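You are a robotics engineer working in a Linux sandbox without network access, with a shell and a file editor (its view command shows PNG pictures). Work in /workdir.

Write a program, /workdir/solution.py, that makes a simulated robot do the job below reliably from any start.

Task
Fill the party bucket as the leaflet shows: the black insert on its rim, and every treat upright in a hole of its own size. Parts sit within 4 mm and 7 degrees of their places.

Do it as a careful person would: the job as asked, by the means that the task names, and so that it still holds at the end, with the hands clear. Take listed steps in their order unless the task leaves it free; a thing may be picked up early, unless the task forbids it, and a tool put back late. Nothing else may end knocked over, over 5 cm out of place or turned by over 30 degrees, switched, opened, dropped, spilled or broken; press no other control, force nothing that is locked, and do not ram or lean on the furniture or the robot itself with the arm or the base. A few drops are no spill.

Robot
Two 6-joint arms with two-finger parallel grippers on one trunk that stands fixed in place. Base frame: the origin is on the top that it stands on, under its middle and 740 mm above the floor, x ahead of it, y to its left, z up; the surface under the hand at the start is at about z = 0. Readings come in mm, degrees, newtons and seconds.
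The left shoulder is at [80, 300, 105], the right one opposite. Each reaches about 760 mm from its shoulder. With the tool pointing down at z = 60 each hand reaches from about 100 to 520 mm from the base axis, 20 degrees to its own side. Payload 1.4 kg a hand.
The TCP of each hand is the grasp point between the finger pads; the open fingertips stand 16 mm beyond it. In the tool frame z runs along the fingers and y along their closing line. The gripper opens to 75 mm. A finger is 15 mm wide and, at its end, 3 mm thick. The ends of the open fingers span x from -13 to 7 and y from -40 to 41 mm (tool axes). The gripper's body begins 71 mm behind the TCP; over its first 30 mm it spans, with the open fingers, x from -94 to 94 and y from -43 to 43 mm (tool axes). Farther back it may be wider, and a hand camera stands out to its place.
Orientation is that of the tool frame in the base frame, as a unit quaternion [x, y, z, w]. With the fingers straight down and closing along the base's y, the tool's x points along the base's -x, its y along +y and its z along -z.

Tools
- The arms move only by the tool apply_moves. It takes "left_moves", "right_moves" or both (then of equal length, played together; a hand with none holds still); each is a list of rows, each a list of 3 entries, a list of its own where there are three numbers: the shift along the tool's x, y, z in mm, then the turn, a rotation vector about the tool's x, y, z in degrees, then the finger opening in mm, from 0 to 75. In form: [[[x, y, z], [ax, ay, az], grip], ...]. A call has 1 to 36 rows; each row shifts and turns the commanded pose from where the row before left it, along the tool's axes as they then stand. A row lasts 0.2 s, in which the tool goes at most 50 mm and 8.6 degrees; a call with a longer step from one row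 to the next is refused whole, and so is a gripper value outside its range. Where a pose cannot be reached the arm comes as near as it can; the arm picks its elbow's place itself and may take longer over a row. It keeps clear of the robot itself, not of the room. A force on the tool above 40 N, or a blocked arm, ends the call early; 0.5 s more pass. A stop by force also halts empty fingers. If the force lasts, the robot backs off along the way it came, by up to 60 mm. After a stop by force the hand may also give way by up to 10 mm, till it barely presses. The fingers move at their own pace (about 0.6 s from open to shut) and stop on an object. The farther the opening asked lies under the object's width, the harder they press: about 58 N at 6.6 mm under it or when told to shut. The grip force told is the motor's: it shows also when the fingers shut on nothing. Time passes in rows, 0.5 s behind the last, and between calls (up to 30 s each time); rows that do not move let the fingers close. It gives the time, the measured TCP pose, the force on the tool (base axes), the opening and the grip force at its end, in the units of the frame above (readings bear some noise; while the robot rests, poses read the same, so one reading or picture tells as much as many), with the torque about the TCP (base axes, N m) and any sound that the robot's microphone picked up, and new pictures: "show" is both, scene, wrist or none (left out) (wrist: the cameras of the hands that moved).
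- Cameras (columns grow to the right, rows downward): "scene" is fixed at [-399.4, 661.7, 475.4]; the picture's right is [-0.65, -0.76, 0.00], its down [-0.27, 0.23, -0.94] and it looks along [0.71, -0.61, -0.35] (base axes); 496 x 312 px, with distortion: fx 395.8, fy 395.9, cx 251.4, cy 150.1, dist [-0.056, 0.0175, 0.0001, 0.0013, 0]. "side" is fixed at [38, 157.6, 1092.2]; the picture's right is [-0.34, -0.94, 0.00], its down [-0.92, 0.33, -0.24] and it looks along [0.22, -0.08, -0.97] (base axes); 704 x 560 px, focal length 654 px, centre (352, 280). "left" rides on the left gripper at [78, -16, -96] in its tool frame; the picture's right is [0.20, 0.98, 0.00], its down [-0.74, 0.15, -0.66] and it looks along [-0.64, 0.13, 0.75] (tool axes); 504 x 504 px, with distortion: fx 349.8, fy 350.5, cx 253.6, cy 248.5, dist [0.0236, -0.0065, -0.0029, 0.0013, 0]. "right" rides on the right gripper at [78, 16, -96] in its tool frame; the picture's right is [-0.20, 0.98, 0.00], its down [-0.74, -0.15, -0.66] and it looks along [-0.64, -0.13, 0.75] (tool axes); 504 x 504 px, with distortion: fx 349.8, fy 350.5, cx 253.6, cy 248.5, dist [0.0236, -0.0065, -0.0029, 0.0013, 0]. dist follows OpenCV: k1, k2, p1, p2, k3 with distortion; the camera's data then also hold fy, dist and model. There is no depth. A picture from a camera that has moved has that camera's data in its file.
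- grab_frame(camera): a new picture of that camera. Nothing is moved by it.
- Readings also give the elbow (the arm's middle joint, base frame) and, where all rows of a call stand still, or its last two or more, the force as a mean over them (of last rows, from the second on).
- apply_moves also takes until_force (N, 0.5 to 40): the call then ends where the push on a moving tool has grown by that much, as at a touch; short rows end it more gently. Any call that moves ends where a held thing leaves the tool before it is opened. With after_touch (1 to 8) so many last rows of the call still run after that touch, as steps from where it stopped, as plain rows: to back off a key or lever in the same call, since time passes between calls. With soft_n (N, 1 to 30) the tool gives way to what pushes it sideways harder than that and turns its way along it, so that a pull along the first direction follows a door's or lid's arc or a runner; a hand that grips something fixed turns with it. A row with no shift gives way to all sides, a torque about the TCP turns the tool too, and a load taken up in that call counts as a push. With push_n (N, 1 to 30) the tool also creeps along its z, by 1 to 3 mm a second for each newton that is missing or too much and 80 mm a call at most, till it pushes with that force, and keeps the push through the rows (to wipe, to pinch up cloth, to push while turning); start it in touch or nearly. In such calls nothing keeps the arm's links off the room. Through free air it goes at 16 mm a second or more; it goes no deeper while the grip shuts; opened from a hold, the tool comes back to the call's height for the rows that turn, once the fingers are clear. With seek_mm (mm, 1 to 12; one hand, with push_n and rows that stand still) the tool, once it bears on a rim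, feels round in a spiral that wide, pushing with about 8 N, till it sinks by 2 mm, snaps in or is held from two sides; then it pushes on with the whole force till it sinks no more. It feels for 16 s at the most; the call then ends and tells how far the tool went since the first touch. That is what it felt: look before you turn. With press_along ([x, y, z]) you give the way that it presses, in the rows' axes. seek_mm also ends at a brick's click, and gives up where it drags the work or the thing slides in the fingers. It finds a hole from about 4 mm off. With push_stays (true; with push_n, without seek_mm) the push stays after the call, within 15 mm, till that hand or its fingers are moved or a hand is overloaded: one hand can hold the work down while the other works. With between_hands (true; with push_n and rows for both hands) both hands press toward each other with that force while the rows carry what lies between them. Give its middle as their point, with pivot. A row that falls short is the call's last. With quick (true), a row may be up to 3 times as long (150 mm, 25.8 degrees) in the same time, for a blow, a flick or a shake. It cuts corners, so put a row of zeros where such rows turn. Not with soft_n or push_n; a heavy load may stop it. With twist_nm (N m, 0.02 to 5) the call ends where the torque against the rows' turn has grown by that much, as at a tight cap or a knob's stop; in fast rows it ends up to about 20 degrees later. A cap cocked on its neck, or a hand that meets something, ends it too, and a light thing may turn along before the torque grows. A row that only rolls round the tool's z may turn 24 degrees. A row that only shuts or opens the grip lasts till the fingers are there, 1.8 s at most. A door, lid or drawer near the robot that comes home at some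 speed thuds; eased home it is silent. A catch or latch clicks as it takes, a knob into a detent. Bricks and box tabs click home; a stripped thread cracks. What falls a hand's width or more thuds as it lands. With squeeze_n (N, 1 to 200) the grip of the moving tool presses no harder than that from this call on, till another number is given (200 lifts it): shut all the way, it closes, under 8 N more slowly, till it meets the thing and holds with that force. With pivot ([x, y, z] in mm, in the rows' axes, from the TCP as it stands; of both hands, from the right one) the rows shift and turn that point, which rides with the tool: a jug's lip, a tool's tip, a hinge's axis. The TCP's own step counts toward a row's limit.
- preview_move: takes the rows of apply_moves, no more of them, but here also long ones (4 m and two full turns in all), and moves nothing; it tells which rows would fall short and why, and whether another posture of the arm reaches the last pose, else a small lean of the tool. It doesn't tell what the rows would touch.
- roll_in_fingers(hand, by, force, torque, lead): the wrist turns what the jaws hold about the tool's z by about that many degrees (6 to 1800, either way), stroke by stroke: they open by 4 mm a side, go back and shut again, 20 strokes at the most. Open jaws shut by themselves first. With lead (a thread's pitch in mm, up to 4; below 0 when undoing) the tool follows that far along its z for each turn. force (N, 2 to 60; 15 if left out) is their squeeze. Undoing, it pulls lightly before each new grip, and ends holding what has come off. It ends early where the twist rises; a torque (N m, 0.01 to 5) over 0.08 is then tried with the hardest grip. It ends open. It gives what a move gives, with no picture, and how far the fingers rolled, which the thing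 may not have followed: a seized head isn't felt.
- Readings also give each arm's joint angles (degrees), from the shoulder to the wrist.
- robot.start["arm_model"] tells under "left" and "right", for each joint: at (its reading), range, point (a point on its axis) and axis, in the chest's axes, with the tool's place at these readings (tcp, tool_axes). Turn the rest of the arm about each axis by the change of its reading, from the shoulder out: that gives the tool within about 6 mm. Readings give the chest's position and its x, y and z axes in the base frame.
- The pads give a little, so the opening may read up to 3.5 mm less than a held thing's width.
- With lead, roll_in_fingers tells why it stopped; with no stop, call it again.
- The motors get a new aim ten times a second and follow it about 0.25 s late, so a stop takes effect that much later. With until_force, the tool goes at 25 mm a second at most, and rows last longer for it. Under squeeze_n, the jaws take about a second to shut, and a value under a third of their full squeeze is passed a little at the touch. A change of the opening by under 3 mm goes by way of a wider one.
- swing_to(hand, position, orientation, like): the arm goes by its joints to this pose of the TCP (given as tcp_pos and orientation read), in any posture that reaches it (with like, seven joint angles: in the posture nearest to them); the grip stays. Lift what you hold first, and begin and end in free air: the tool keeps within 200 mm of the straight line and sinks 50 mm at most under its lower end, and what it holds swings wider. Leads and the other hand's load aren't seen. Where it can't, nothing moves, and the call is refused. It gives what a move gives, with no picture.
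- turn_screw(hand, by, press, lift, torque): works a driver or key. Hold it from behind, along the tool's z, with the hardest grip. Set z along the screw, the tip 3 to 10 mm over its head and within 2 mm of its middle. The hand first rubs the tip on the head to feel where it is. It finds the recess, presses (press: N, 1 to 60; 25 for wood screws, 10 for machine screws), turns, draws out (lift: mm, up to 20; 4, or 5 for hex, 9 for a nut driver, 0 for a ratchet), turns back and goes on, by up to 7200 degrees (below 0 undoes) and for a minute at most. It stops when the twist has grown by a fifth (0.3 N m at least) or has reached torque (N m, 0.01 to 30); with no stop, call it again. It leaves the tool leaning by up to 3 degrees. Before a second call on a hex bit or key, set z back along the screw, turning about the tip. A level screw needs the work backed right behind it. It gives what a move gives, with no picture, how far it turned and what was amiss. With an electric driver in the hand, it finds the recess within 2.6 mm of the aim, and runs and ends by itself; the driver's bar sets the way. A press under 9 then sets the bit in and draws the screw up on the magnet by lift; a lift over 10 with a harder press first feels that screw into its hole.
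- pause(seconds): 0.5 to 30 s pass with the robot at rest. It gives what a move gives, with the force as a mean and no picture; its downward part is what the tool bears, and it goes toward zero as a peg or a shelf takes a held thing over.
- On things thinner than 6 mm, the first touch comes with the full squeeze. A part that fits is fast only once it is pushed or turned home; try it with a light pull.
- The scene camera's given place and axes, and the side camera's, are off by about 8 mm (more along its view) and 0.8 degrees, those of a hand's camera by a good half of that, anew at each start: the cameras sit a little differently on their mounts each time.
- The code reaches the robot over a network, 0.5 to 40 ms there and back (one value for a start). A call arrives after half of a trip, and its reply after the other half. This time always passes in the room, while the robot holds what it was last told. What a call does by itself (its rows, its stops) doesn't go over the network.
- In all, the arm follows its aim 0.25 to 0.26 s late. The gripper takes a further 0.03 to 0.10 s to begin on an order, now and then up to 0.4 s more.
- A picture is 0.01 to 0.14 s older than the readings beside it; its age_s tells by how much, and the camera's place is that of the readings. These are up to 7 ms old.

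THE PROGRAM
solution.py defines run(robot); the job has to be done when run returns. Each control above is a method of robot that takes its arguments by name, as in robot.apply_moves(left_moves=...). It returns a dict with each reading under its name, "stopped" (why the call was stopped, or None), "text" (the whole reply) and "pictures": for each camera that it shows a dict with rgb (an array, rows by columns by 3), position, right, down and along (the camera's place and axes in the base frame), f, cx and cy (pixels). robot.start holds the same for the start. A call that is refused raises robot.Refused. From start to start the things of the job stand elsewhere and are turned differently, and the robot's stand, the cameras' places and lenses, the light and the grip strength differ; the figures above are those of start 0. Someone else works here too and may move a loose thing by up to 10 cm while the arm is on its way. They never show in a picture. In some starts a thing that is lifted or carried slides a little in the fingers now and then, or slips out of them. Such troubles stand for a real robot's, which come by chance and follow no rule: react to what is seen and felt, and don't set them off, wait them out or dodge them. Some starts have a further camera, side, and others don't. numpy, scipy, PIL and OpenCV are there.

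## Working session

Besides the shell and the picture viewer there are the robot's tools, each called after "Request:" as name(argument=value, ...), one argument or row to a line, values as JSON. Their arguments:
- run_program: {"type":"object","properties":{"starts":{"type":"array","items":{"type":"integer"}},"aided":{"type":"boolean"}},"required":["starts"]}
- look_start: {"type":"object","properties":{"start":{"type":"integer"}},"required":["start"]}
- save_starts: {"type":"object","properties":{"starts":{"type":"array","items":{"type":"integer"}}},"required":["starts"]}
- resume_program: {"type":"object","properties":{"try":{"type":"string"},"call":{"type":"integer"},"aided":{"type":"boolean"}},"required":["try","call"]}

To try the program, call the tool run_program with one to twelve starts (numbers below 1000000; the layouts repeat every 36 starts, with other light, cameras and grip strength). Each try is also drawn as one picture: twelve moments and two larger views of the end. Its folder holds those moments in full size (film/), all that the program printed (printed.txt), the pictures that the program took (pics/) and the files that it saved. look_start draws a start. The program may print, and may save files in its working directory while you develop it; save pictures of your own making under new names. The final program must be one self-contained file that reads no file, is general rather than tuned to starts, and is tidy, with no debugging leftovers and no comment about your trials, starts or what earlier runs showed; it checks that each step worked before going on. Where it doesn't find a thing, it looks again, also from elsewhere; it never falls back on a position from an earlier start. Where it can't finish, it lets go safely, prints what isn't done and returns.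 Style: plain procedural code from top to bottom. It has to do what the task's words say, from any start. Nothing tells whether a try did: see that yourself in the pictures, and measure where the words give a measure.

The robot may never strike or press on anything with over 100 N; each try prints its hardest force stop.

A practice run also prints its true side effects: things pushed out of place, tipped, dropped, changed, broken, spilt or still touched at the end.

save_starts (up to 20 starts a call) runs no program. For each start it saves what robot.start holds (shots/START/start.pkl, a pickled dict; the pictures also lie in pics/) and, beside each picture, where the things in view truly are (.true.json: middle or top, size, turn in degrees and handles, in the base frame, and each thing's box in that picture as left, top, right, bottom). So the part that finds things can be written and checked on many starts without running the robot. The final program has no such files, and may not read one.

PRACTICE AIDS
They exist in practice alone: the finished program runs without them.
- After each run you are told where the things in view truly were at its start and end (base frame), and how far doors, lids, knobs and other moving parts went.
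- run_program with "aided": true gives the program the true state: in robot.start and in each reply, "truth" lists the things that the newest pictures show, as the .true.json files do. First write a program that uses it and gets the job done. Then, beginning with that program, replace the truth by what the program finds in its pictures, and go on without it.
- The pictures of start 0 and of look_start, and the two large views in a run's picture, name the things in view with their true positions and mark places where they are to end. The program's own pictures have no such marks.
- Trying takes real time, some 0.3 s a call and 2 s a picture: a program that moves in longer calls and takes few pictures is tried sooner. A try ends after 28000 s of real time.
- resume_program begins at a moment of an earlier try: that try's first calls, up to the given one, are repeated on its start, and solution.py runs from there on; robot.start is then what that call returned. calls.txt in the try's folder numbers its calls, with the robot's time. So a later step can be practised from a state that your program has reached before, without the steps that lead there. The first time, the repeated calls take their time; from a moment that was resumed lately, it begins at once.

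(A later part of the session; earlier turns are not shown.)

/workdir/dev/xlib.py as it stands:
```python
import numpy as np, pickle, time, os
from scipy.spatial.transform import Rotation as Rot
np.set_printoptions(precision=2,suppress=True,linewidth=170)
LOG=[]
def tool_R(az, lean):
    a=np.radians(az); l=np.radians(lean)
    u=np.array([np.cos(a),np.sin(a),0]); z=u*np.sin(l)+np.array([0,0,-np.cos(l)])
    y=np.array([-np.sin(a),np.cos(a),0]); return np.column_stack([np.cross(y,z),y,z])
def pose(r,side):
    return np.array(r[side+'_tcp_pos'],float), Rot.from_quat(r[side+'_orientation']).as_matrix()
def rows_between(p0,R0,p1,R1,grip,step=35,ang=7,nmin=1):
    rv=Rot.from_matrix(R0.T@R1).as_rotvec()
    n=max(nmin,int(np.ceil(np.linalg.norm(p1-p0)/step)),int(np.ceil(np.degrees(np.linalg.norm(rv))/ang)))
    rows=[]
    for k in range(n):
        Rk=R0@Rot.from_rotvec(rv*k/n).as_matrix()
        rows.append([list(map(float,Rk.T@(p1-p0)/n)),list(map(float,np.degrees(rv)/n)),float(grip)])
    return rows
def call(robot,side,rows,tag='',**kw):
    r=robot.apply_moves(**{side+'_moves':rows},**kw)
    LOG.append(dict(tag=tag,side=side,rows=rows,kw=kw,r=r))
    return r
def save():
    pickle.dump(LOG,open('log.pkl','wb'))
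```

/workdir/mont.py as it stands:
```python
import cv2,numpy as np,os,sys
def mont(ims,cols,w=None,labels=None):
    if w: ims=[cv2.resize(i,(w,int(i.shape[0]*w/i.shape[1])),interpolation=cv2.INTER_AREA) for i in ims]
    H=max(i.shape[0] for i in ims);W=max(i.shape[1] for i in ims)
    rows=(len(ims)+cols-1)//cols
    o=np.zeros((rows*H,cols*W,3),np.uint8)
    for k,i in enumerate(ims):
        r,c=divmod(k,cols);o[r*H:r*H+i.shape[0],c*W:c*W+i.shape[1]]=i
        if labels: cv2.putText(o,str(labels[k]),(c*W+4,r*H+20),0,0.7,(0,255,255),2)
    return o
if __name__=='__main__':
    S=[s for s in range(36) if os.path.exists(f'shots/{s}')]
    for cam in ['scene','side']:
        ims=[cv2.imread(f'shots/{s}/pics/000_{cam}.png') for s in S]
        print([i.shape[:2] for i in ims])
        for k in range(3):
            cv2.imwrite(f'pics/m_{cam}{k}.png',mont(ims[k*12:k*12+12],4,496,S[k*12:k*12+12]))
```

View /workdir/pics/z.png

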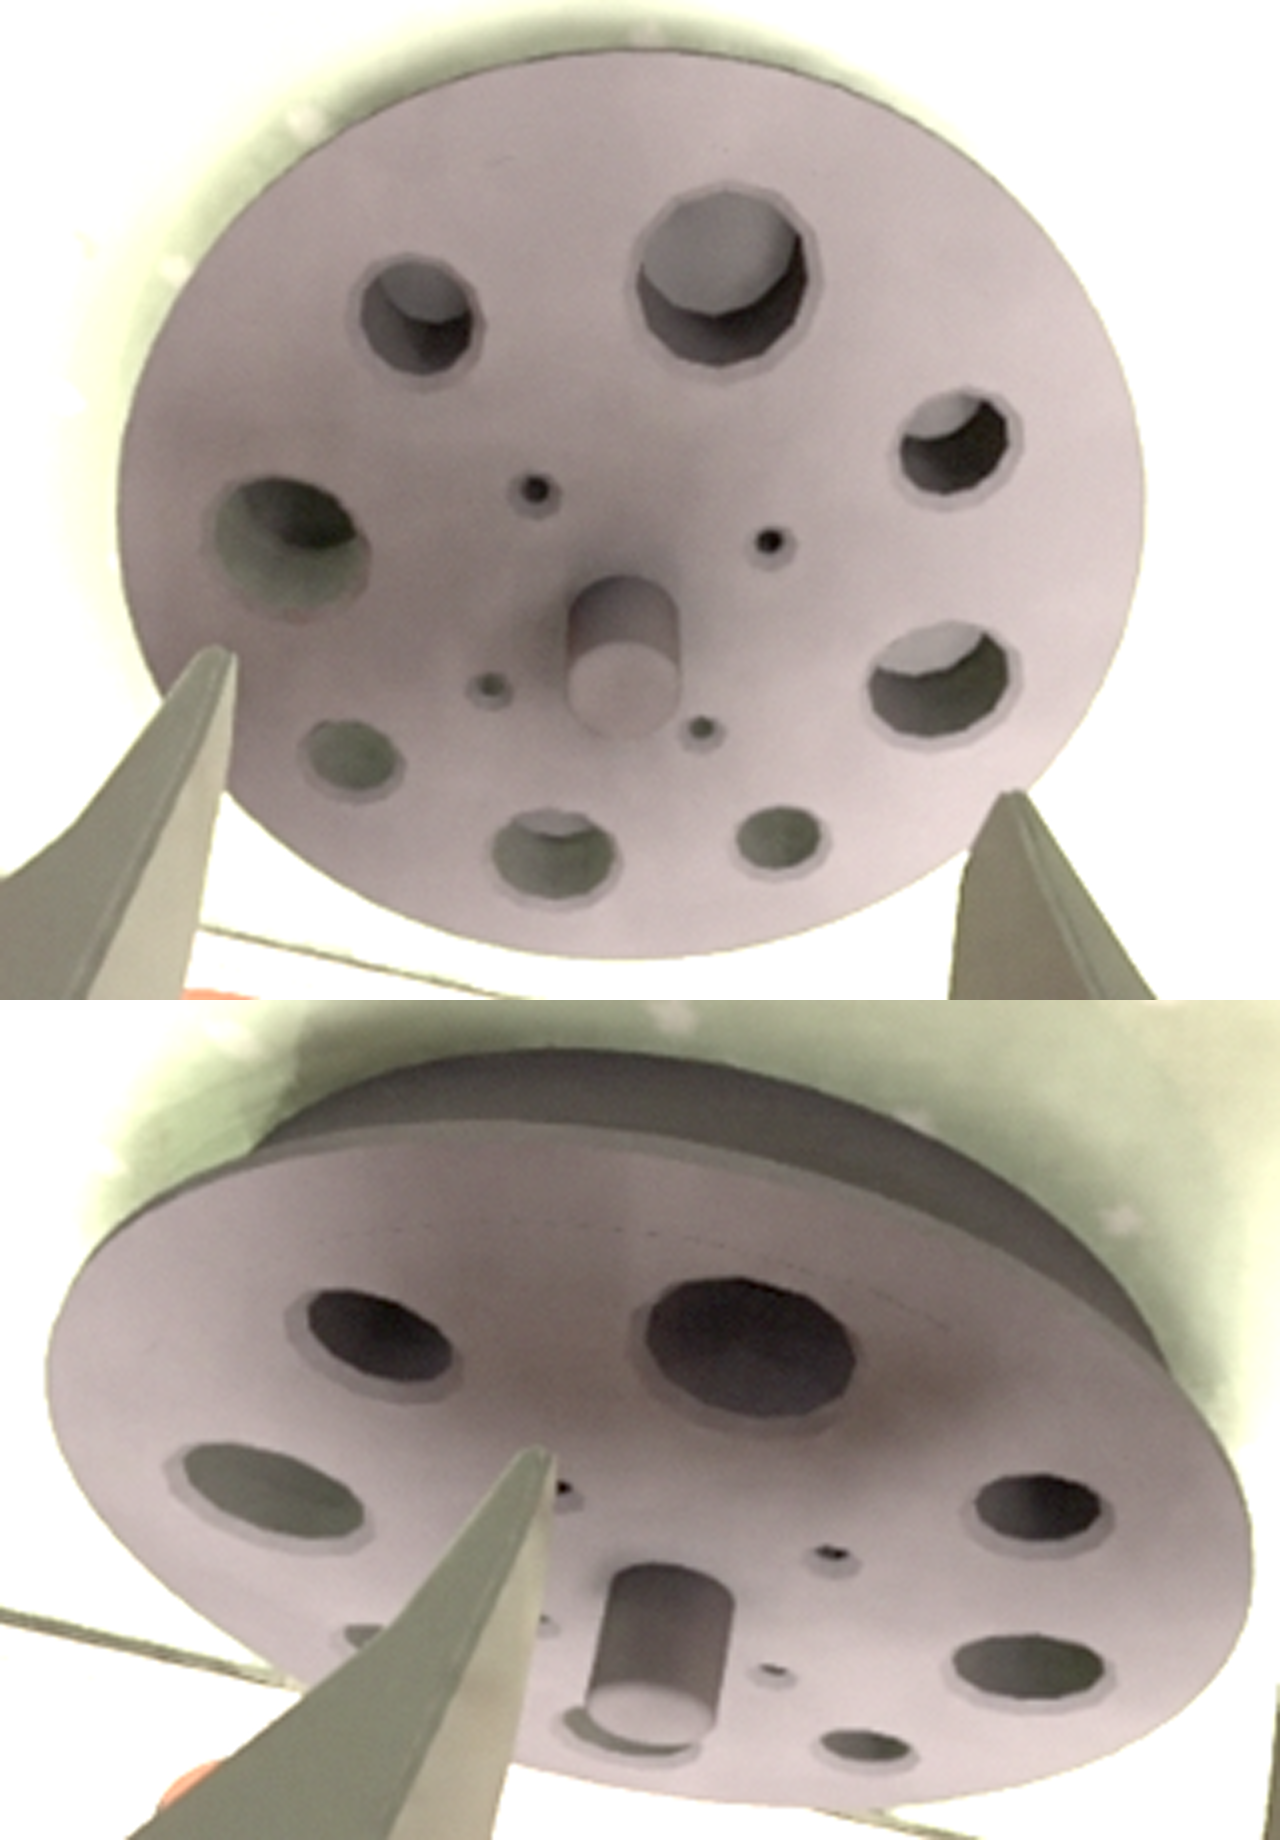

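```bash
cd /workdir && cat > dev/vis.py <<'E'
import numpy as np, cv2, pickle
from scipy.spatial.transform import Rotation as Rot
from scipy.ndimage import map_coordinates
np.set_printoptions(precision=2,suppress=True,linewidth=170)
def camR(p):
    R=np.column_stack([p['right'],p['down'],p['along']]); u,s,v=np.linalg.svd(R); return u@v
def proj(p,X):
    x=X[...,0]/X[...,2]; y=X[...,1]/X[...,2]
    k1,k2,p1,p2,k3=p.get('dist',np.zeros(5)); r=x*x+y*y; g=1+k1*r+k2*r*r+k3*r**3
    xd=x*g+2*p1*x*y+p2*(r+2*x*x); yd=y*g+p1*(r+2*y*y)+2*p2*x*y
    return np.stack([p['f']*xd+p['cx'],p.get('fy',p['f'])*yd+p['cy']],-1)
def Kof(p): return np.array([[p['f'],0,p['cx']],[0,p.get('fy',p['f']),p['cy']],[0,0,1.]])
def rays(p,uv):
    x=cv2.undistortPoints(np.asarray(uv,float).reshape(-1,1,2),Kof(p),np.array(p.get('dist',np.zeros(5)),float)).reshape(-1,2)
    d=np.c_[x,np.ones(len(x))]; return d/np.linalg.norm(d,axis=1,keepdims=True)
def bgr(p): return cv2.cvtColor(p['rgb'],cv2.COLOR_RGB2BGR)
def samp(im,uv):
    if im.ndim==2: return map_coordinates(im,[uv[...,1],uv[...,0]],order=1,mode='nearest')
    return np.stack([samp(im[...,c],uv) for c in range(im.shape[2])],-1)
def rz(d): return Rot.from_euler('z',d,degrees=True).as_matrix()
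def draw(im,uv,k,col,r=1):
    for u in np.reshape(uv,(-1,2)):
        if np.all(np.isfinite(u)) and np.abs(u).max()<5000: cv2.circle(im,(int(round((u[0]+.5)*k-.5)),int(round((u[1]+.5)*k-.5))),r,col,-1)
E
cat > dev/geo1.py <<'E'
import sys; sys.path.insert(0,'dev')
from vis import *
from scipy.optimize import least_squares
L=pickle.load(open('runs/004_start0/log.pkl','rb'))
D={e['tag']:e for e in L if e['r'].get('pictures')}
p=D['a']['r']['pictures']['left']
# hand-read hole centres in picture a
def f(x,y): return (110+(x+.5)/4-.5,30+(y+.5)/4-.5)
big=[f(722,280),f(943,688),f(555,857),f(287,546)]
med=[f(957,446),f(781,841),f(352,760),f(418,322)]
sm=[f(771,546),f(702,733),f(490,690),f(535,495)]
def model(g):
    a=np.radians(np.arange(4)*90.)
    P=[np.c_[r*np.cos(s*(a+o)),r*np.sin(s*(a+o)),np.zeros(4)] for r,o in ((g[0],0),(g[1],np.pi/4),(g[2],np.pi/4))]
    return np.vstack(P)
uv=np.array(big+med+sm)
for s in (1,-1):
    ok,rv,tv=cv2.solvePnP(model([64,64,30]),uv,Kof(p),p['dist'])
    R=cv2.Rodrigues(rv)[0]; Rc=camR(p)
    print(s,np.abs(proj(p,model([64,64,30])@R.T+tv.ravel())-uv).max(), Rc@R[:,2], Rc@tv.ravel()+p['position'])
    if (Rc@R[:,2])[2]>0: break
rim=np.array([f(118,500),f(640,49),f(1144,500),f(630,959),f(300,152),f(1000,172),f(350,888),f(900,893)])
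def res(x):
    R=Rot.from_rotvec(x[:3]).as_matrix();t=x[3:6]
    d=rays(p,rim)@R; o=-R.T@t; X=o+d*(-o[2]/d[:,2:3])
    return np.r_[(proj(p,model(x[6:])@R.T+t)-uv).ravel(),np.linalg.norm(X[:,:2],axis=1)-89]
o=least_squares(res,np.r_[rv.ravel(),tv.ravel(),64,64,30]);x=o.x;print(x,o.fun)
R=Rot.from_rotvec(x[:3]).as_matrix();print(Rc@R, Rc@x[3:6]+p['position'],np.degrees(np.arctan2((Rc@R)[1,0],(Rc@R)[0,0])))
# rectify
k=6;g=(np.arange(200*k)-100*k+.5)/k;X=np.stack(np.broadcast_arrays(g[None,:],-g[:,None],0*g[None,:]),-1)
im=samp(bgr(p).astype(float),proj(p,X@R.T+x[3:6]));im=(255*(np.clip(im/140.,0,1))**0.7).astype(np.uint8)
cv2.imwrite('pics/z.png',im)
E
python3 dev/geo1.py
```

```text
1 1.583358445531701 [-0.05  0.02 -1.  ] [349.36 358.13  16.25]
-1 1.5833584201885174 [ 0.05 -0.02  1.  ] [349.36 358.13  16.25]
[ -1.95   1.54   0.65   8.66 -45.62 250.38  60.31  62.09  28.98] [ 0.4   0.55 -0.01 -0.51 -0.29  0.64 -0.26  0.37 -0.15  0.47 -0.03  0.15  0.13 -0.24 -0.55 -0.14 -0.09 -0.5   0.16 -0.6   0.3  -0.52  0.03 -0.74 -0.22 -0.02 -0.93 -0.42
  0.67  0.77  0.04  0.1 ]
[[-0.99  0.15  0.05]
 [-0.15 -0.99 -0.01]
 [ 0.05 -0.02  1.  ]] [344.07 355.61  25.96] -171.16879408615884
```

View /workdir/pics/z.png

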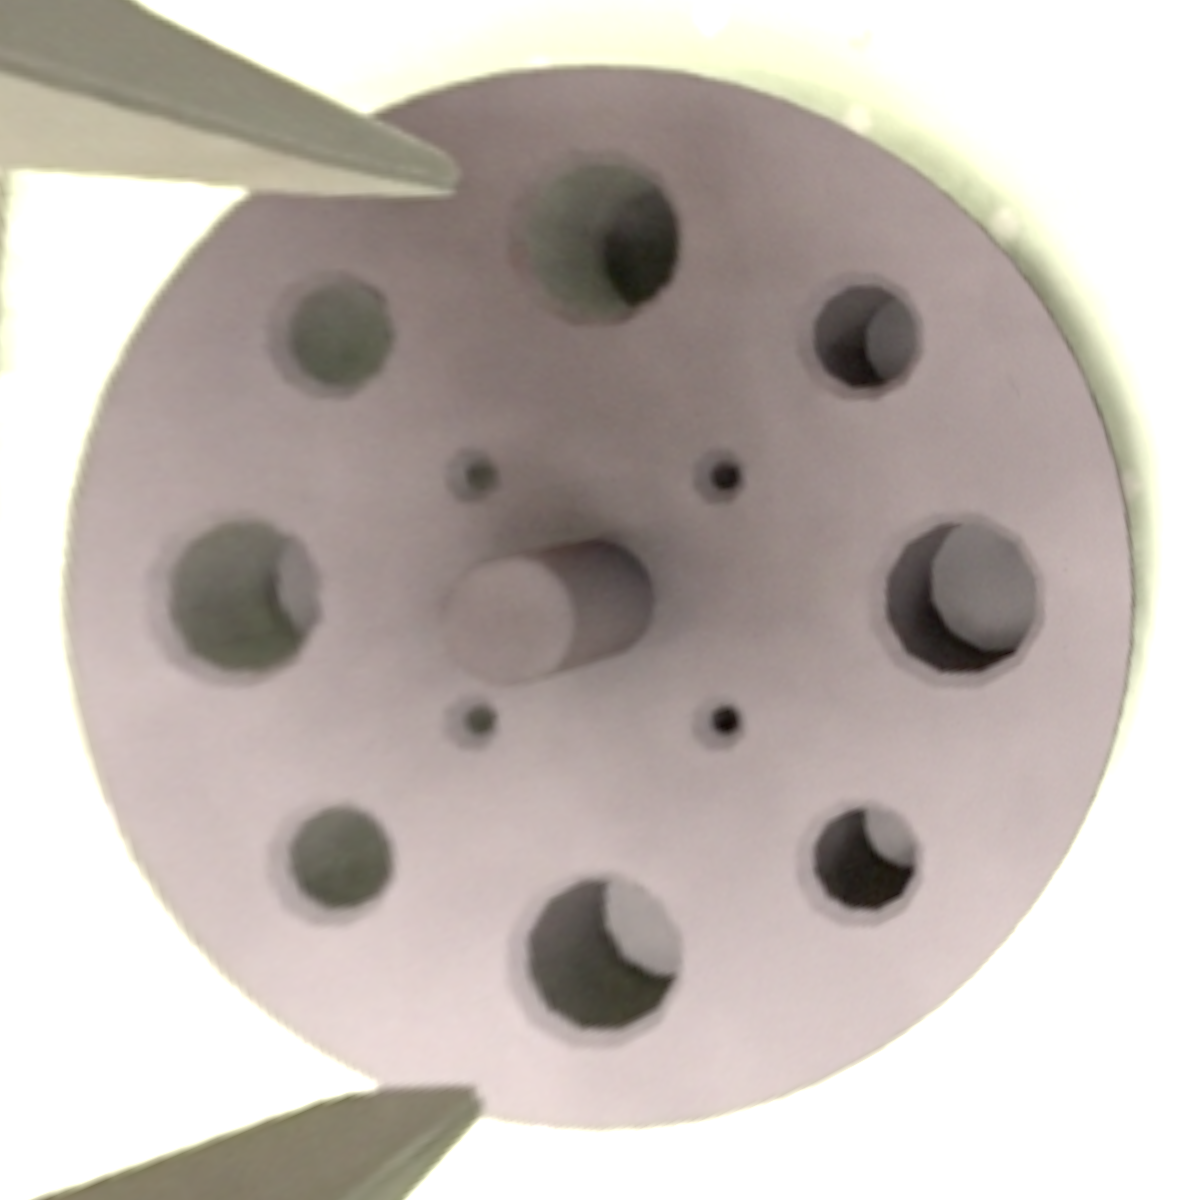

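```bash
cd /workdir && python3 - <<'E'
import sys; sys.path.insert(0,'dev')
from vis import *
import os
from mont import mont
S=[s for s in range(36) if os.path.exists(f'shots/{s}')]
ims=[];lab=[]
for s in S[:15]:
    st=pickle.load(open(f'shots/{s}/start.pkl','rb'))
    for side in ('left','right'):
        p=st['pictures'][side]; ims.append(bgr(p)); lab.append(f'{s}{side[0]}')
cv2.imwrite('pics/a.png',mont(ims,6,330,lab))
for side in ('left','right'):
    A=[]
    for s in S:
        st=pickle.load(open(f'shots/{s}/start.pkl','rb'));p=st['pictures'][side]
        Rt=Rot.from_quat(st[side+'_orientation']).as_matrix()
        A.append(np.r_[Rt.T@(p['position']-st[side+'_tcp_pos']),np.degrees(Rot.from_matrix(Rt.T@camR(p)).as_rotvec()),p['f'],p['cx'],p['cy']])
    A=np.array(A);print(side,A.mean(0),A.std(0))
    g=np.array([cv2.cvtColor(pickle.load(open(f'shots/{s}/start.pkl','rb'))['pictures'][side]['rgb'],cv2.COLOR_RGB2GRAY)<70 for s in S]).mean(0)
    cv2.imwrite(f'pics/f_{side}.png',cv2.resize((g*255).astype(np.uint8),None,fx=2,fy=2))
cv2.imwrite('pics/z.png',np.hstack([cv2.imread('pics/f_left.png'),cv2.imread('pics/f_right.png')]))
E
```

```text
left [ 78.22 -16.32 -96.83 -34.37 -27.93  74.72 349.8  253.6  248.5 ] [0.46 0.48 0.17 0.07 0.07 0.07 0.   0.   0.  ]
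right [ 78.28  16.18 -95.43 -29.5  -36.27  96.82 349.8  253.6  248.5 ] [0.92 0.85 0.31 0.08 0.06 0.07 0.   0.   0.  ]
```

View /workdir/pics/a.png

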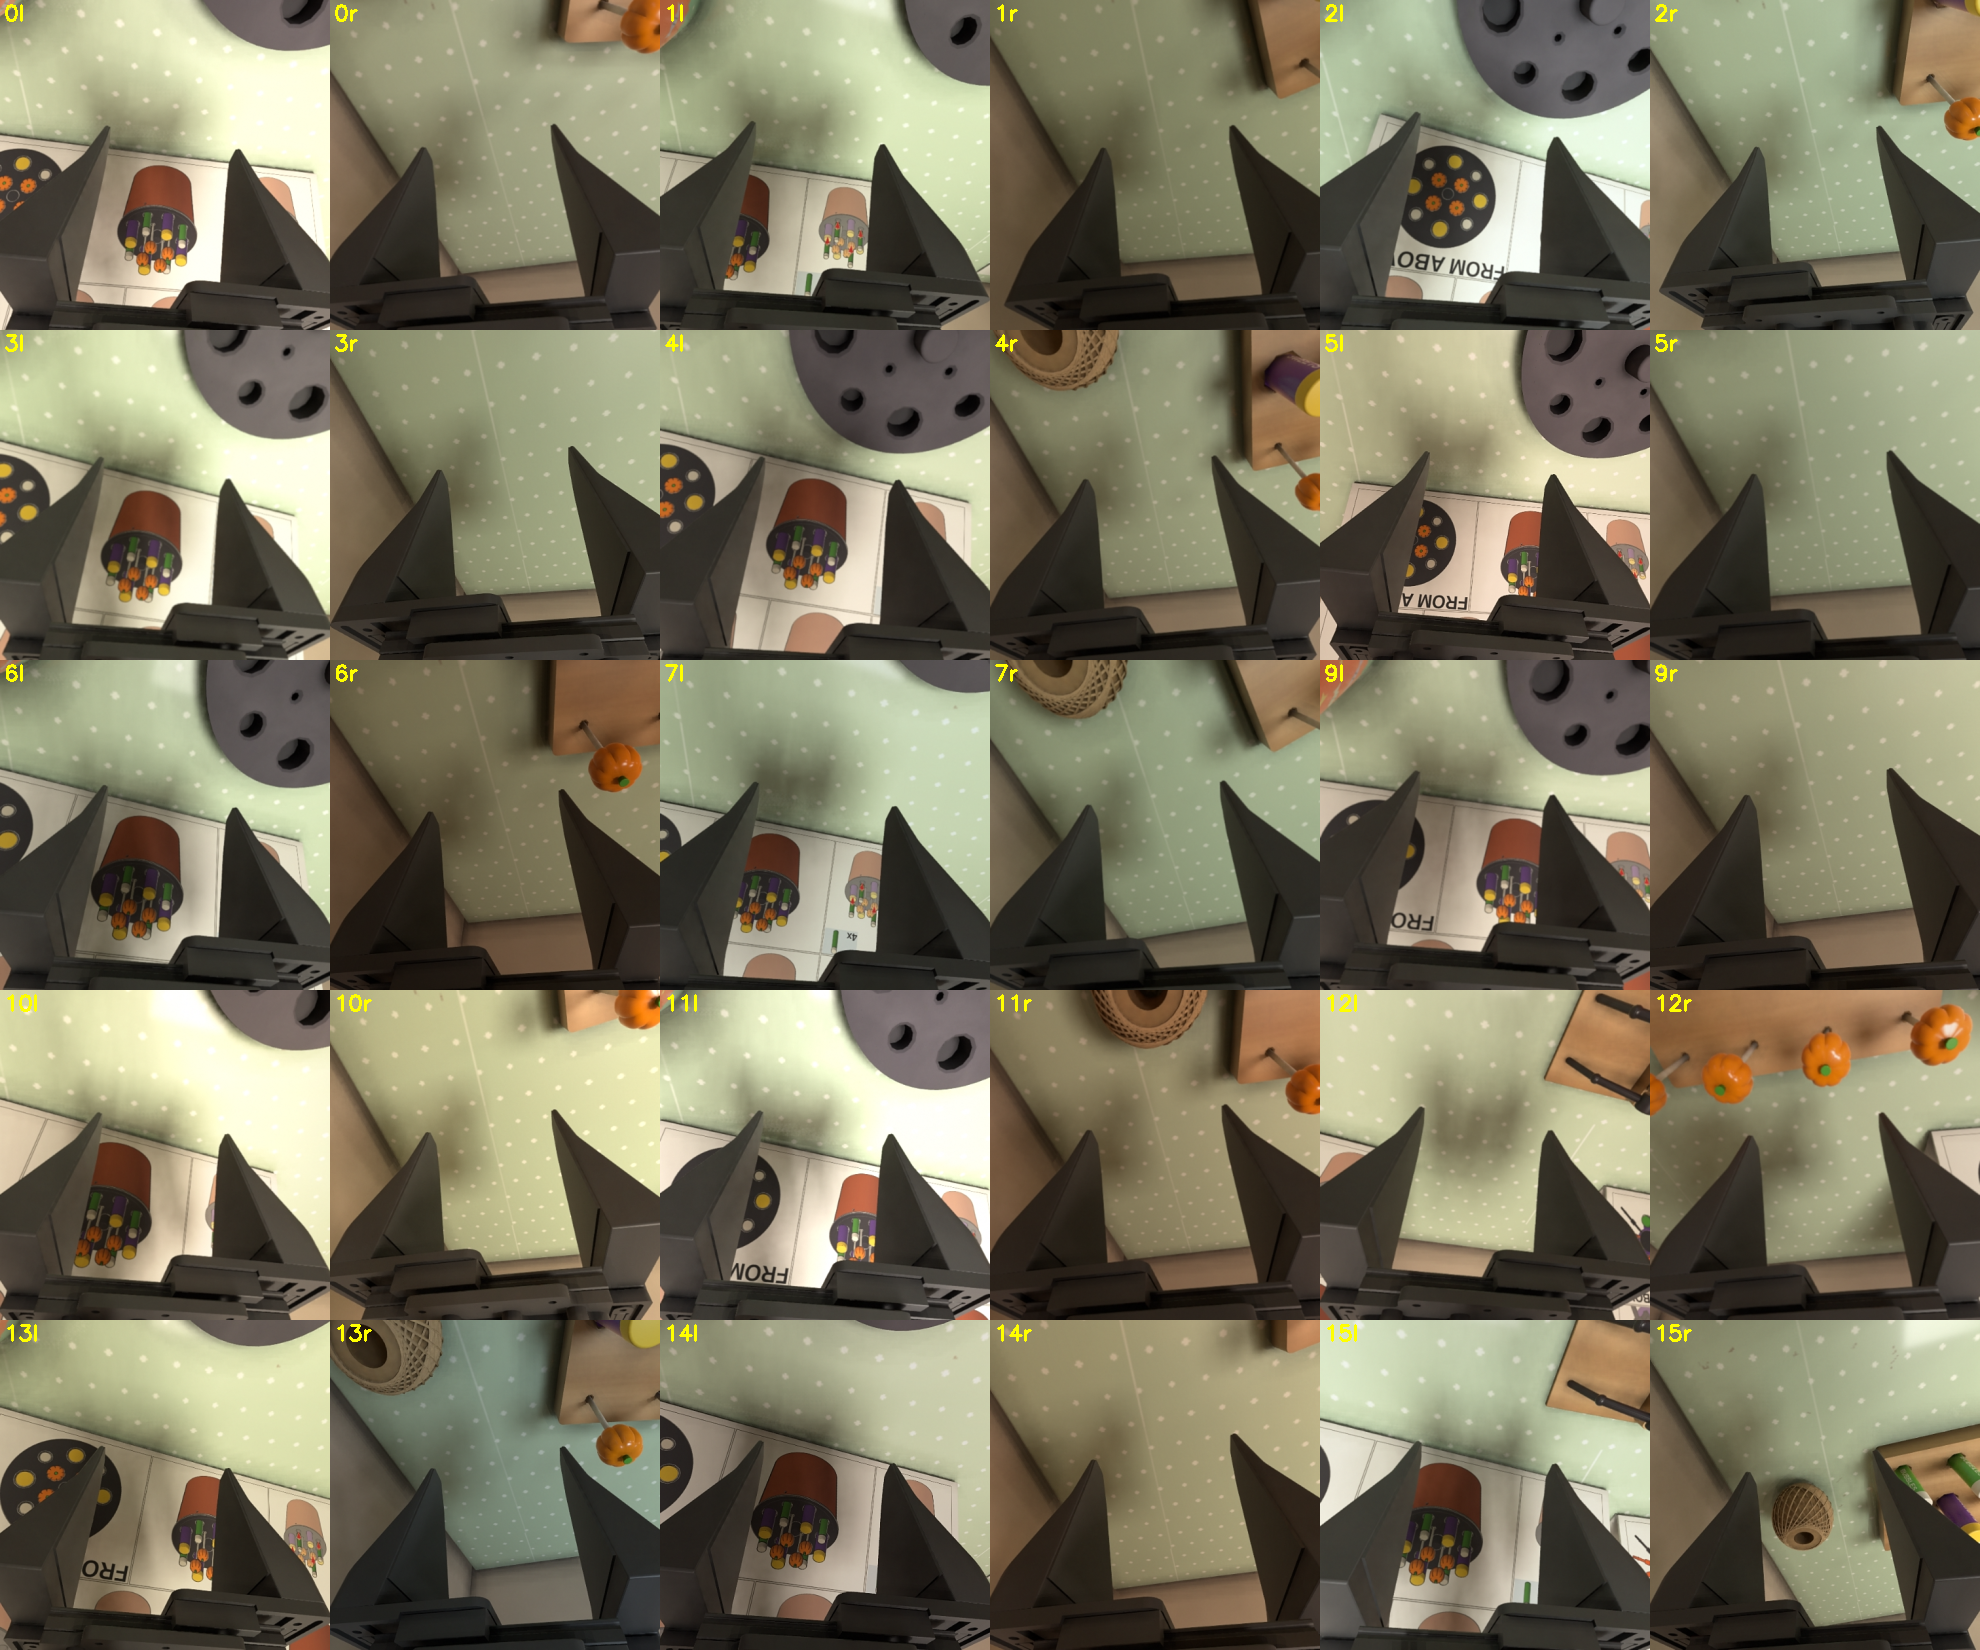

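View /workdir/pics/z.png

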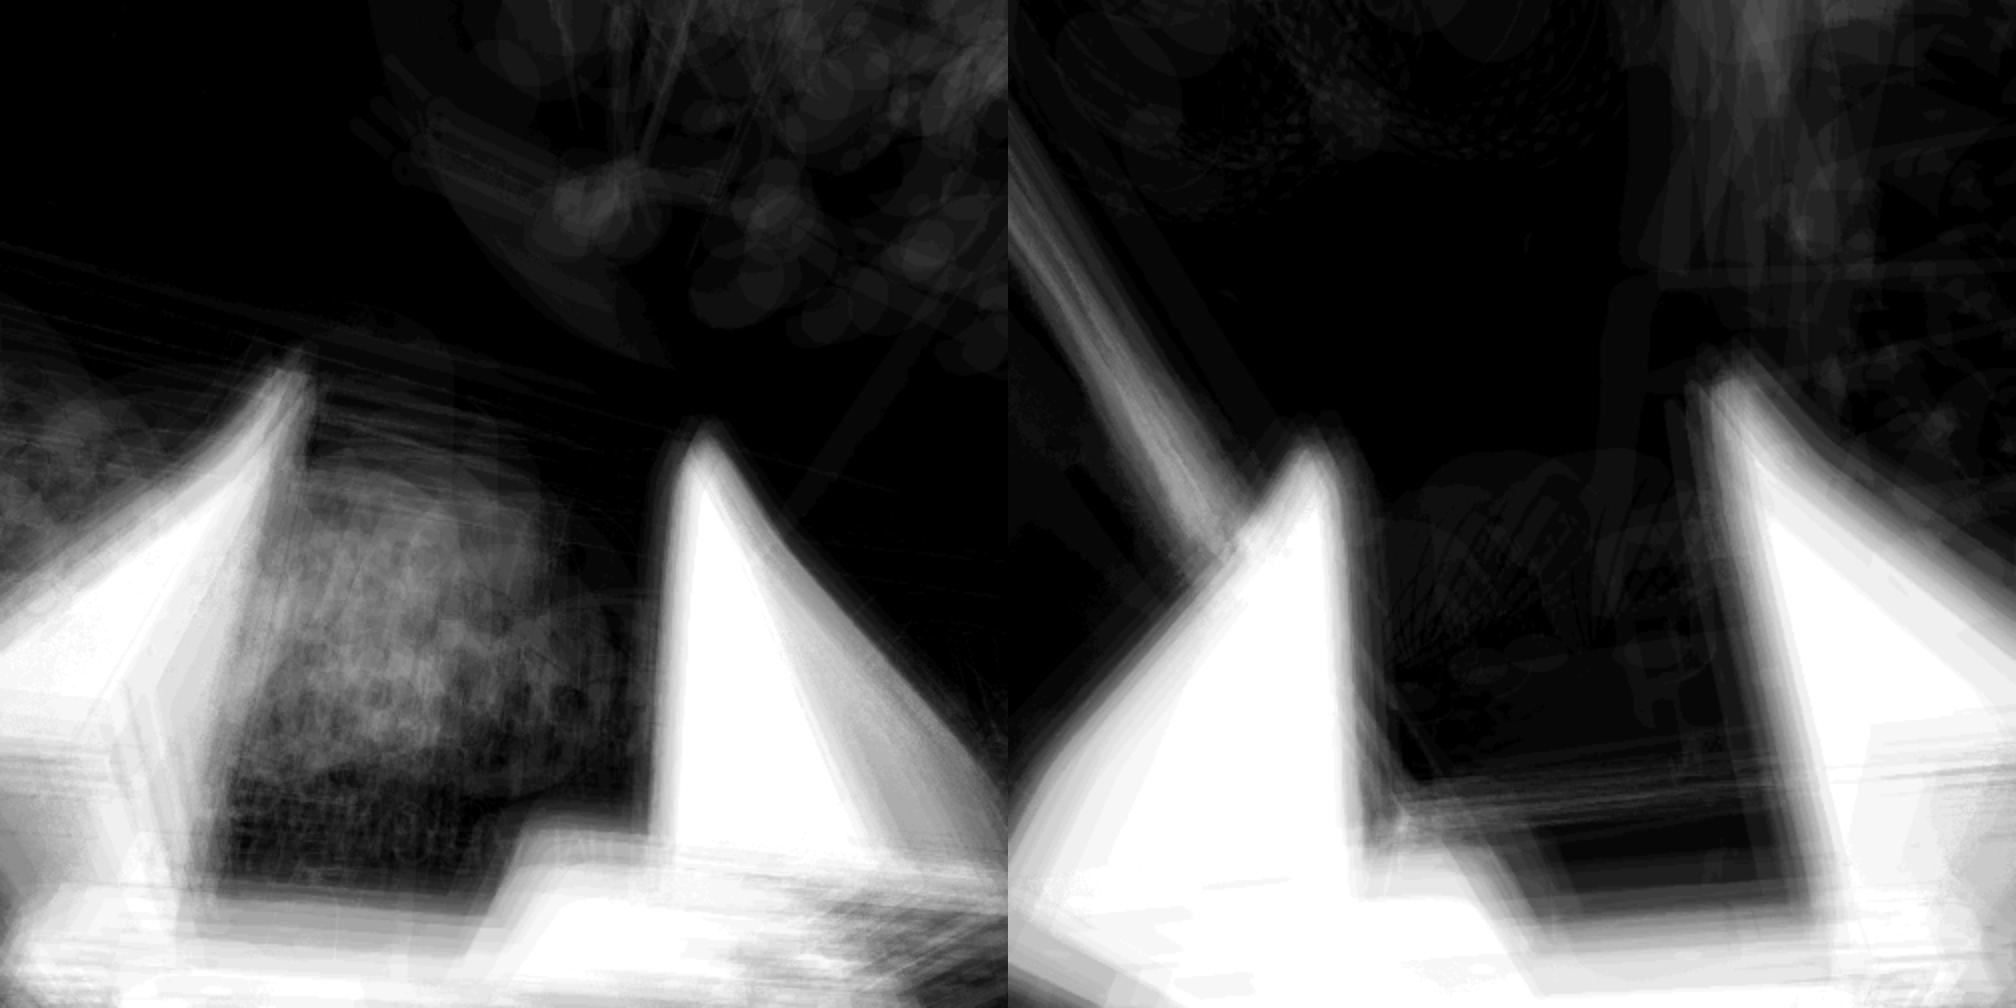

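```bash
cd /workdir && cat >> dev/xlib.py <<'E'
BASE={'left':np.array([60.,300.,0.]),'right':np.array([60.,-300.,0.])}
FORE=np.hypot(245,60); FORE_ANG=np.arctan2(60,245)
def ik(side,p,R):
    """joint angles (own sign convention, radians), margin in degrees"""
    W=p+R@np.array([-44,0,-166.3])-BASE[side]
    q1=np.arctan2(W[...,1],W[...,0]); c,s=np.cos(q1),np.sin(q1)
    a=R[...,:,2]; x=R[...,:,0]; y=R[...,:,1]
    q5=np.arcsin(np.clip(-a[...,0]*s+a[...,1]*c,-1,1))
    psi=np.arctan2(a[...,0]*c+a[...,1]*s,-a[...,2])
    e=np.stack([np.cos(psi)*c,np.cos(psi)*s,np.sin(psi)],-1)
    q6=np.arctan2(-(e*y).sum(-1),-(e*x).sum(-1))
    r=np.hypot(W[...,0],W[...,1])-20-74*np.sin(psi); h=W[...,2]-105+74*np.cos(psi)
    d=np.hypot(r,h)
    bend=np.arccos(np.clip((d*d-264**2-FORE**2)/(2*264*FORE),-1,1))
    q2=np.arctan2(r,h)-np.arctan2(FORE*np.sin(bend),264+FORE*np.cos(bend))
    q3=bend+FORE_ANG
    q4=np.pi-psi-q2-q3
    q=np.degrees(np.stack([q1,q2,q3,q4,q5,q6],-1))
    lo=np.array([-148,-88,FORE_ANG*57.3+8,-88,-88,-118]);hi=np.array([148,118,175,88,88,118])
    return q,np.minimum(q-lo,hi-q).min(-1)
def path_ok(side,p0,R0,p1,R1,m=2):
    rv=Rot.from_matrix(R0.T@R1).as_rotvec();f=np.linspace(0,1,12)[1:,None]
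    return ik(side,p0+f*(p1-p0),R0@Rot.from_rotvec(f*rv).as_matrix())[1].min()>m
def truth(r,name): return [np.array(t['centre']) for t in r['truth'] if t['name']==name]
E
cat > dev/x2.py <<'E'
def run(robot):
    st=robot.start
    cmd={s:pose(st,s) for s in ('left','right')}
    def go(side,p,az,lean,grip=75,show='wrist',tag='',**kw):
        p=np.array(p,float);R=tool_R(az,lean)
        rows=rows_between(*cmd[side],p,R,grip)
        rows+=[[[0,0,0],[0,0,0],grip]]*2
        r=call(robot,side,rows,tag,show=show,**kw); cmd[side]=(p,R)
        LOG[-1]['cmd']=(p,R)
        if 'reach' in r['text'] or r['stopped']: print(tag,r['text']); cmd[side]=pose(r,side)
        return r
    rng=np.random.default_rng(1)
    for side,y in (('left',300),('right',-300)):
        for g in (75,55,35,15,0):
            go(side,(330,y,160),0,5,grip=g,tag='fing')
    go('left',(330,300,160),0,5,grip=0,tag='fing')
    ins=truth(st,'treat insert')[0]; b=truth(st,'party bucket')[0]
    blk=np.mean(truth(st,'sweet tube'),0)
    for side,N in (('left',22),('right',16)):
      n=0
      for it in range(5000):
        tgt=(ins if side=='left' else blk).copy(); tgt[2]=27 if side=='left' else 50
        rel=tgt-BASE[side]; az=np.degrees(np.arctan2(rel[1],rel[0]))+rng.uniform(-60,60); lean=rng.uniform(0,35)
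        R=tool_R(az,lean); dist=rng.uniform(170,260)
        d=np.array([-np.sin(np.radians(rng.uniform(18,32))),rng.uniform(-.1,.1),0]); d[2]=np.sqrt(1-d@d)
        p=tgt-R@d*dist-R@np.array([78,0,-96])
        cam=p+R@np.array([78,0,-96])
        if p[2]<(85 if side=='left' else 135) or p[0]>430 or np.hypot(*(cam-BASE[side])[:2])<130 or p[1]<-380: continue
        pts=np.array([p,cam,p+R@[-44,0,-80]])
        if ((np.hypot(*(pts-b)[:,:2].T)<160)&(pts[:,2]<190)).any(): continue
        if not path_ok(side,*cmd[side],p,R): continue
        r=go(side,p,az,lean,grip=30,tag='view'); n+=1
        t=truth(r,'treat insert')
        if t: ins=t[0]
        if n>=N: break
    save()
E
cat dev/xlib.py dev/x2.py > solution.py; python3 - <<'E'
import sys; sys.path.insert(0,'/workdir/dev')
from xlib import *
L=pickle.load(open('/workdir/runs/004_start0/log.pkl','rb'))
for e in L[3:16:2]:
    print(ik(e['side'],*pose(e['r'],e['side'])),e['r'][e['side']+'_joint angles'])
E
```

```text
(array([ 7.26,  3.44, 95.85, 80.71,  0.11,  2.49]), np.float64(7.2903721492226055)) [-7.3, 3.4, 0.0, 95.9, 80.7, 90.1, 2.5]
(array([ 14.83,  -3.21, 119.05,  64.02,   0.21,   0.1 ]), np.float64(23.981497066496274)) [-14.8, -3.2, 0.0, 119.1, 64.0, 90.2, 0.0]
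(array([ 15.03, -23.36, 122.23,  61.26,   0.05,   0.  ]), np.float64(26.735208190149976)) [-15.0, -23.3, 0.0, 122.2, 61.3, 90.0, 0.0]
(array([-34.6 ,   2.63,  77.36,  80.04,  -0.24,  -0.35]), np.float64(7.957996462732083)) [34.6, 2.7, 0.0, 77.4, 80.1, 89.8, -0.3]
(array([ 6.36, -3.48, 89.9 , 83.84, -0.73, -6.29]), np.float64(4.1572782928350165)) [-6.5, -3.5, 0.0, 89.9, 83.8, 89.2, -6.4]
(array([32.38, 22.1 , 71.45, 86.56,  0.03,  0.97]), np.float64(1.4415618577041442)) [32.4, 22.0, 0.0, 71.5, 86.5, 90.0, -1.0]
(array([ 16.54,  -5.62, 110.92,  49.71,   0.6 ,   1.71]), np.float64(38.291500729077995)) [16.5, -5.6, 0.0, 110.9, 49.7, 89.4, -1.7]
```

Request:
run_program(
  starts=[1,2,4,6],
  aided=true,
)

```text
start 1: the program ran to its end; ended at 105 s after 49 calls; force stops 0; side effects: none; picture: runs/005_start1/film.png
truly, at the start (base frame, mm): party bucket middle [335.0, 130.0, 72.0], turned -167.0 degrees; treat insert middle [272.0, 408.0, 25.0], turned -67.0 degrees; sweet tube middle [281.0, -39.0, 45.0], turned 76.0 degrees; sweet tube middle [299.0, -94.0, 45.0], turned 113.0 degrees; sweet tube middle [316.0, -149.0, 45.0], turned 150.0 degrees; sweet tube middle [334.0, -204.0, 45.0], turned -173.0 degrees; bubble tube middle [220.0, -58.0, 43.0], turned -72.0 degrees; bubble tube middle [238.0, -113.0, 43.0], turned -35.0 degrees; bubble tube middle [255.0, -169.0, 43.0], turned 2.0 degrees; bubble tube middle [273.0, -224.0, 43.0], turned 39.0 degrees; pumpkin lollipop middle [342.0, -21.0, 54.0], turned -136.0 degrees; pumpkin lollipop middle [361.0, -76.0, 54.0], turned -99.0 degrees; pumpkin lollipop middle [379.0, -130.0, 54.0], turned -62.0 degrees; pumpkin lollipop middle [397.0, -184.0, 54.0], turned -25.0 degrees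; ball of twine middle [246.0, -352.0, 36.0], turned -73.0 degrees; treat block middle [308.0, -121.0, 13.0], turned -72.0 degrees
truly, at the end (base frame, mm): party bucket middle [335.0, 130.0, 72.0], turned -167.0 degrees; treat insert middle [272.0, 408.0, 25.0], turned -67.0 degrees; sweet tube middle [281.0, -39.0, 45.0], turned 76.0 degrees; sweet tube middle [299.0, -94.0, 45.0], turned 113.0 degrees; sweet tube middle [316.0, -149.0, 45.0], turned 150.0 degrees; sweet tube middle [334.0, -204.0, 45.0], turned -173.0 degrees; bubble tube middle [220.0, -58.0, 43.0], turned -72.0 degrees; bubble tube middle [238.0, -113.0, 43.0], turned -35.0 degrees; bubble tube middle [255.0, -169.0, 43.0], turned 2.0 degrees; bubble tube middle [273.0, -224.0, 43.0], turned 39.0 degrees; pumpkin lollipop middle [342.0, -21.0, 54.0], turned -136.0 degrees; pumpkin lollipop middle [361.0, -76.0, 54.0], turned -99.0 degrees; pumpkin lollipop middle [379.0, -130.0, 54.0], turned -62.0 degrees; pumpkin lollipop middle [397.0, -184.0, 54.0], turned -25.0 degrees; treat block middle [308.0, -121.0, 13.0], turned -72.0 degrees; long leg middle [323.0, 606.0, 37.0], turned -90.0 degrees

start 2: the program ran to its end; ended at 105 s after 49 calls; force stops 0; side effects: none; picture: runs/005_start2/film.png
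truly, at the start (base frame, mm): party bucket middle [318.0, 125.0, 72.0], turned -180.0 degrees; treat insert middle [336.0, 354.0, 25.0], turned -72.0 degrees; sweet tube middle [355.0, -19.0, 45.0], turned 53.0 degrees; sweet tube middle [350.0, -77.0, 45.0], turned 90.0 degrees; sweet tube middle [345.0, -135.0, 45.0], turned 127.0 degrees; sweet tube middle [340.0, -192.0, 45.0], turned 164.0 degrees; bubble tube middle [291.0, -14.0, 43.0], turned -95.0 degrees; bubble tube middle [286.0, -71.0, 43.0], turned -58.0 degrees; bubble tube middle [281.0, -129.0, 43.0], turned -21.0 degrees; bubble tube middle [276.0, -187.0, 43.0], turned 16.0 degrees; pumpkin lollipop middle [418.0, -26.0, 54.0], turned -159.0 degrees; pumpkin lollipop middle [414.0, -84.0, 54.0], turned -122.0 degrees; pumpkin lollipop middle [410.0, -141.0, 54.0], turned -85.0 degrees; pumpkin lollipop middle [405.0, -198.0, 54.0], turned -48.0 degrees; ball of twine middle [255.0, -286.0, 36.0], turned -85.0 degrees; leaflet middle [593.0, 396.0, 133.0], turned -98.0 degrees
truly, at the end (base frame, mm): party bucket middle [318.0, 125.0, 72.0], turned -180.0 degrees; treat insert middle [336.0, 354.0, 25.0], turned -72.0 degrees; sweet tube middle [355.0, -19.0, 45.0], turned 53.0 degrees; sweet tube middle [350.0, -77.0, 45.0], turned 90.0 degrees; sweet tube middle [345.0, -135.0, 45.0], turned 127.0 degrees; sweet tube middle [340.0, -192.0, 45.0], turned 164.0 degrees; bubble tube middle [291.0, -14.0, 43.0], turned -95.0 degrees; bubble tube middle [286.0, -71.0, 43.0], turned -58.0 degrees; bubble tube middle [281.0, -129.0, 43.0], turned -21.0 degrees; bubble tube middle [276.0, -187.0, 43.0], turned 16.0 degrees; pumpkin lollipop middle [418.0, -26.0, 54.0], turned -159.0 degrees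; pumpkin lollipop middle [414.0, -84.0, 54.0], turned -122.0 degrees; pumpkin lollipop middle [410.0, -141.0, 54.0], turned -85.0 degrees; pumpkin lollipop middle [405.0, -198.0, 54.0], turned -48.0 degrees; treat block middle [347.0, -106.0, 13.0], turned -95.0 degrees; ball of twine middle [255.0, -286.0, 36.0], turned -85.0 degrees

start 4: the program ran to its end; ended at 101 s after 49 calls; force stops 0; side effects: none; picture: runs/005_start4/film.png
truly, at the start (base frame, mm): party bucket middle [295.0, 125.0, 72.0], turned 180.0 degrees; treat insert middle [334.0, 338.0, 25.0], turned -77.0 degrees; sweet tube middle [355.0, -17.0, 45.0], turned 65.0 degrees; sweet tube middle [362.0, -75.0, 45.0], turned 102.0 degrees; sweet tube middle [368.0, -132.0, 45.0], turned 139.0 degrees; sweet tube middle [375.0, -190.0, 45.0], turned 176.0 degrees; bubble tube middle [291.0, -25.0, 43.0], turned -83.0 degrees; bubble tube middle [298.0, -82.0, 43.0], turned -46.0 degrees; bubble tube middle [305.0, -140.0, 43.0], turned -9.0 degrees; bubble tube middle [312.0, -197.0, 43.0], turned 28.0 degrees; pumpkin lollipop middle [418.0, -11.0, 54.0], turned -147.0 degrees; pumpkin lollipop middle [426.0, -69.0, 54.0], turned -110.0 degrees; pumpkin lollipop middle [434.0, -125.0, 54.0], turned -73.0 degrees; pumpkin lollipop middle [441.0, -182.0, 54.0], turned -36.0 degrees; ball of twine middle [321.0, -343.0, 36.0], turned -101.0 degrees; leaflet middle [572.0, 276.0, 133.0], turned -90.0 degrees
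truly, at the end (base frame, mm): party bucket middle [295.0, 125.0, 72.0], turned 180.0 degrees; treat insert middle [334.0, 338.0, 25.0], turned -77.0 degrees; sweet tube middle [355.0, -17.0, 45.0], turned 65.0 degrees; sweet tube middle [362.0, -75.0, 45.0], turned 102.0 degrees; sweet tube middle [368.0, -132.0, 45.0], turned 139.0 degrees; sweet tube middle [375.0, -190.0, 45.0], turned 176.0 degrees; bubble tube middle [291.0, -25.0, 43.0], turned -83.0 degrees; bubble tube middle [298.0, -82.0, 43.0], turned -46.0 degrees; bubble tube middle [305.0, -140.0, 43.0], turned -9.0 degrees; bubble tube middle [312.0, -197.0, 43.0], turned 28.0 degrees; pumpkin lollipop middle [418.0, -11.0, 54.0], turned -147.0 degrees; pumpkin lollipop middle [426.0, -69.0, 54.0], turned -110.0 degrees; pumpkin lollipop middle [434.0, -125.0, 54.0], turned -73.0 degrees; pumpkin lollipop middle [441.0, -182.0, 54.0], turned -36.0 degrees; treat block middle [365.0, -104.0, 13.0], turned -83.0 degrees; leaflet middle [572.0, 276.0, 133.0], turned -90.0 degrees

start 6: the program ran to its end; ended at 102 s after 49 calls; force stops 0; side effects: none; picture: runs/005_start6/film.png
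truly, at the start (base frame, mm): party bucket middle [300.0, 139.0, 72.0], turned 177.0 degrees; treat insert middle [307.0, 392.0, 25.0], turned -86.0 degrees; sweet tube middle [345.0, -46.0, 45.0], turned 52.0 degrees; sweet tube middle [339.0, -104.0, 45.0], turned 89.0 degrees; sweet tube middle [333.0, -162.0, 45.0], turned 126.0 degrees; sweet tube middle [327.0, -219.0, 45.0], turned 163.0 degrees; bubble tube middle [282.0, -39.0, 43.0], turned -96.0 degrees; bubble tube middle [275.0, -97.0, 43.0], turned -59.0 degrees; bubble tube middle [269.0, -155.0, 43.0], turned -22.0 degrees; bubble tube middle [263.0, -212.0, 43.0], turned 15.0 degrees; pumpkin lollipop middle [408.0, -55.0, 54.0], turned -160.0 degrees; pumpkin lollipop middle [403.0, -112.0, 54.0], turned -123.0 degrees; pumpkin lollipop middle [398.0, -169.0, 54.0], turned -86.0 degrees; pumpkin lollipop middle [392.0, -226.0, 54.0], turned -49.0 degrees; leaflet middle [549.0, 266.0, 133.0], turned -93.0 degrees; ball of twine middle [264.0, -330.0, 36.0], turned -117.0 degrees
truly, at the end (base frame, mm): party bucket middle [300.0, 139.0, 72.0], turned 177.0 degrees; treat insert middle [307.0, 392.0, 25.0], turned -86.0 degrees; sweet tube middle [345.0, -46.0, 45.0], turned 52.0 degrees; sweet tube middle [339.0, -104.0, 45.0], turned 89.0 degrees; sweet tube middle [333.0, -162.0, 45.0], turned 126.0 degrees; sweet tube middle [327.0, -219.0, 45.0], turned 163.0 degrees; bubble tube middle [282.0, -39.0, 43.0], turned -96.0 degrees; bubble tube middle [275.0, -97.0, 43.0], turned -59.0 degrees; bubble tube middle [269.0, -155.0, 43.0], turned -22.0 degrees; bubble tube middle [263.0, -212.0, 43.0], turned 15.0 degrees; pumpkin lollipop middle [408.0, -55.0, 54.0], turned -160.0 degrees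; pumpkin lollipop middle [403.0, -112.0, 54.0], turned -123.0 degrees; pumpkin lollipop middle [398.0, -169.0, 54.0], turned -86.0 degrees; pumpkin lollipop middle [392.0, -226.0, 54.0], turned -49.0 degrees; treat block middle [336.0, -133.0, 13.0], turned -96.0 degrees; ball of twine middle [264.0, -330.0, 36.0], turned -117.0 degrees
```

```bash
cd /workdir && python3 - <<'E'
import sys; sys.path.insert(0,'dev')
from vis import *
from mont import mont
ims=[]
for s in (1,2,4,6):
    L=pickle.load(open(f'runs/005_start{s}/log.pkl','rb'))
    V=[e for e in L if e['tag']=='view' and e['side']=='right']
    ims+=[bgr(e['r']['pictures']['right']) for e in V[1:10:3]]
cv2.imwrite('pics/a.png',mont(ims,4))
E
```

```text
(no output)
```

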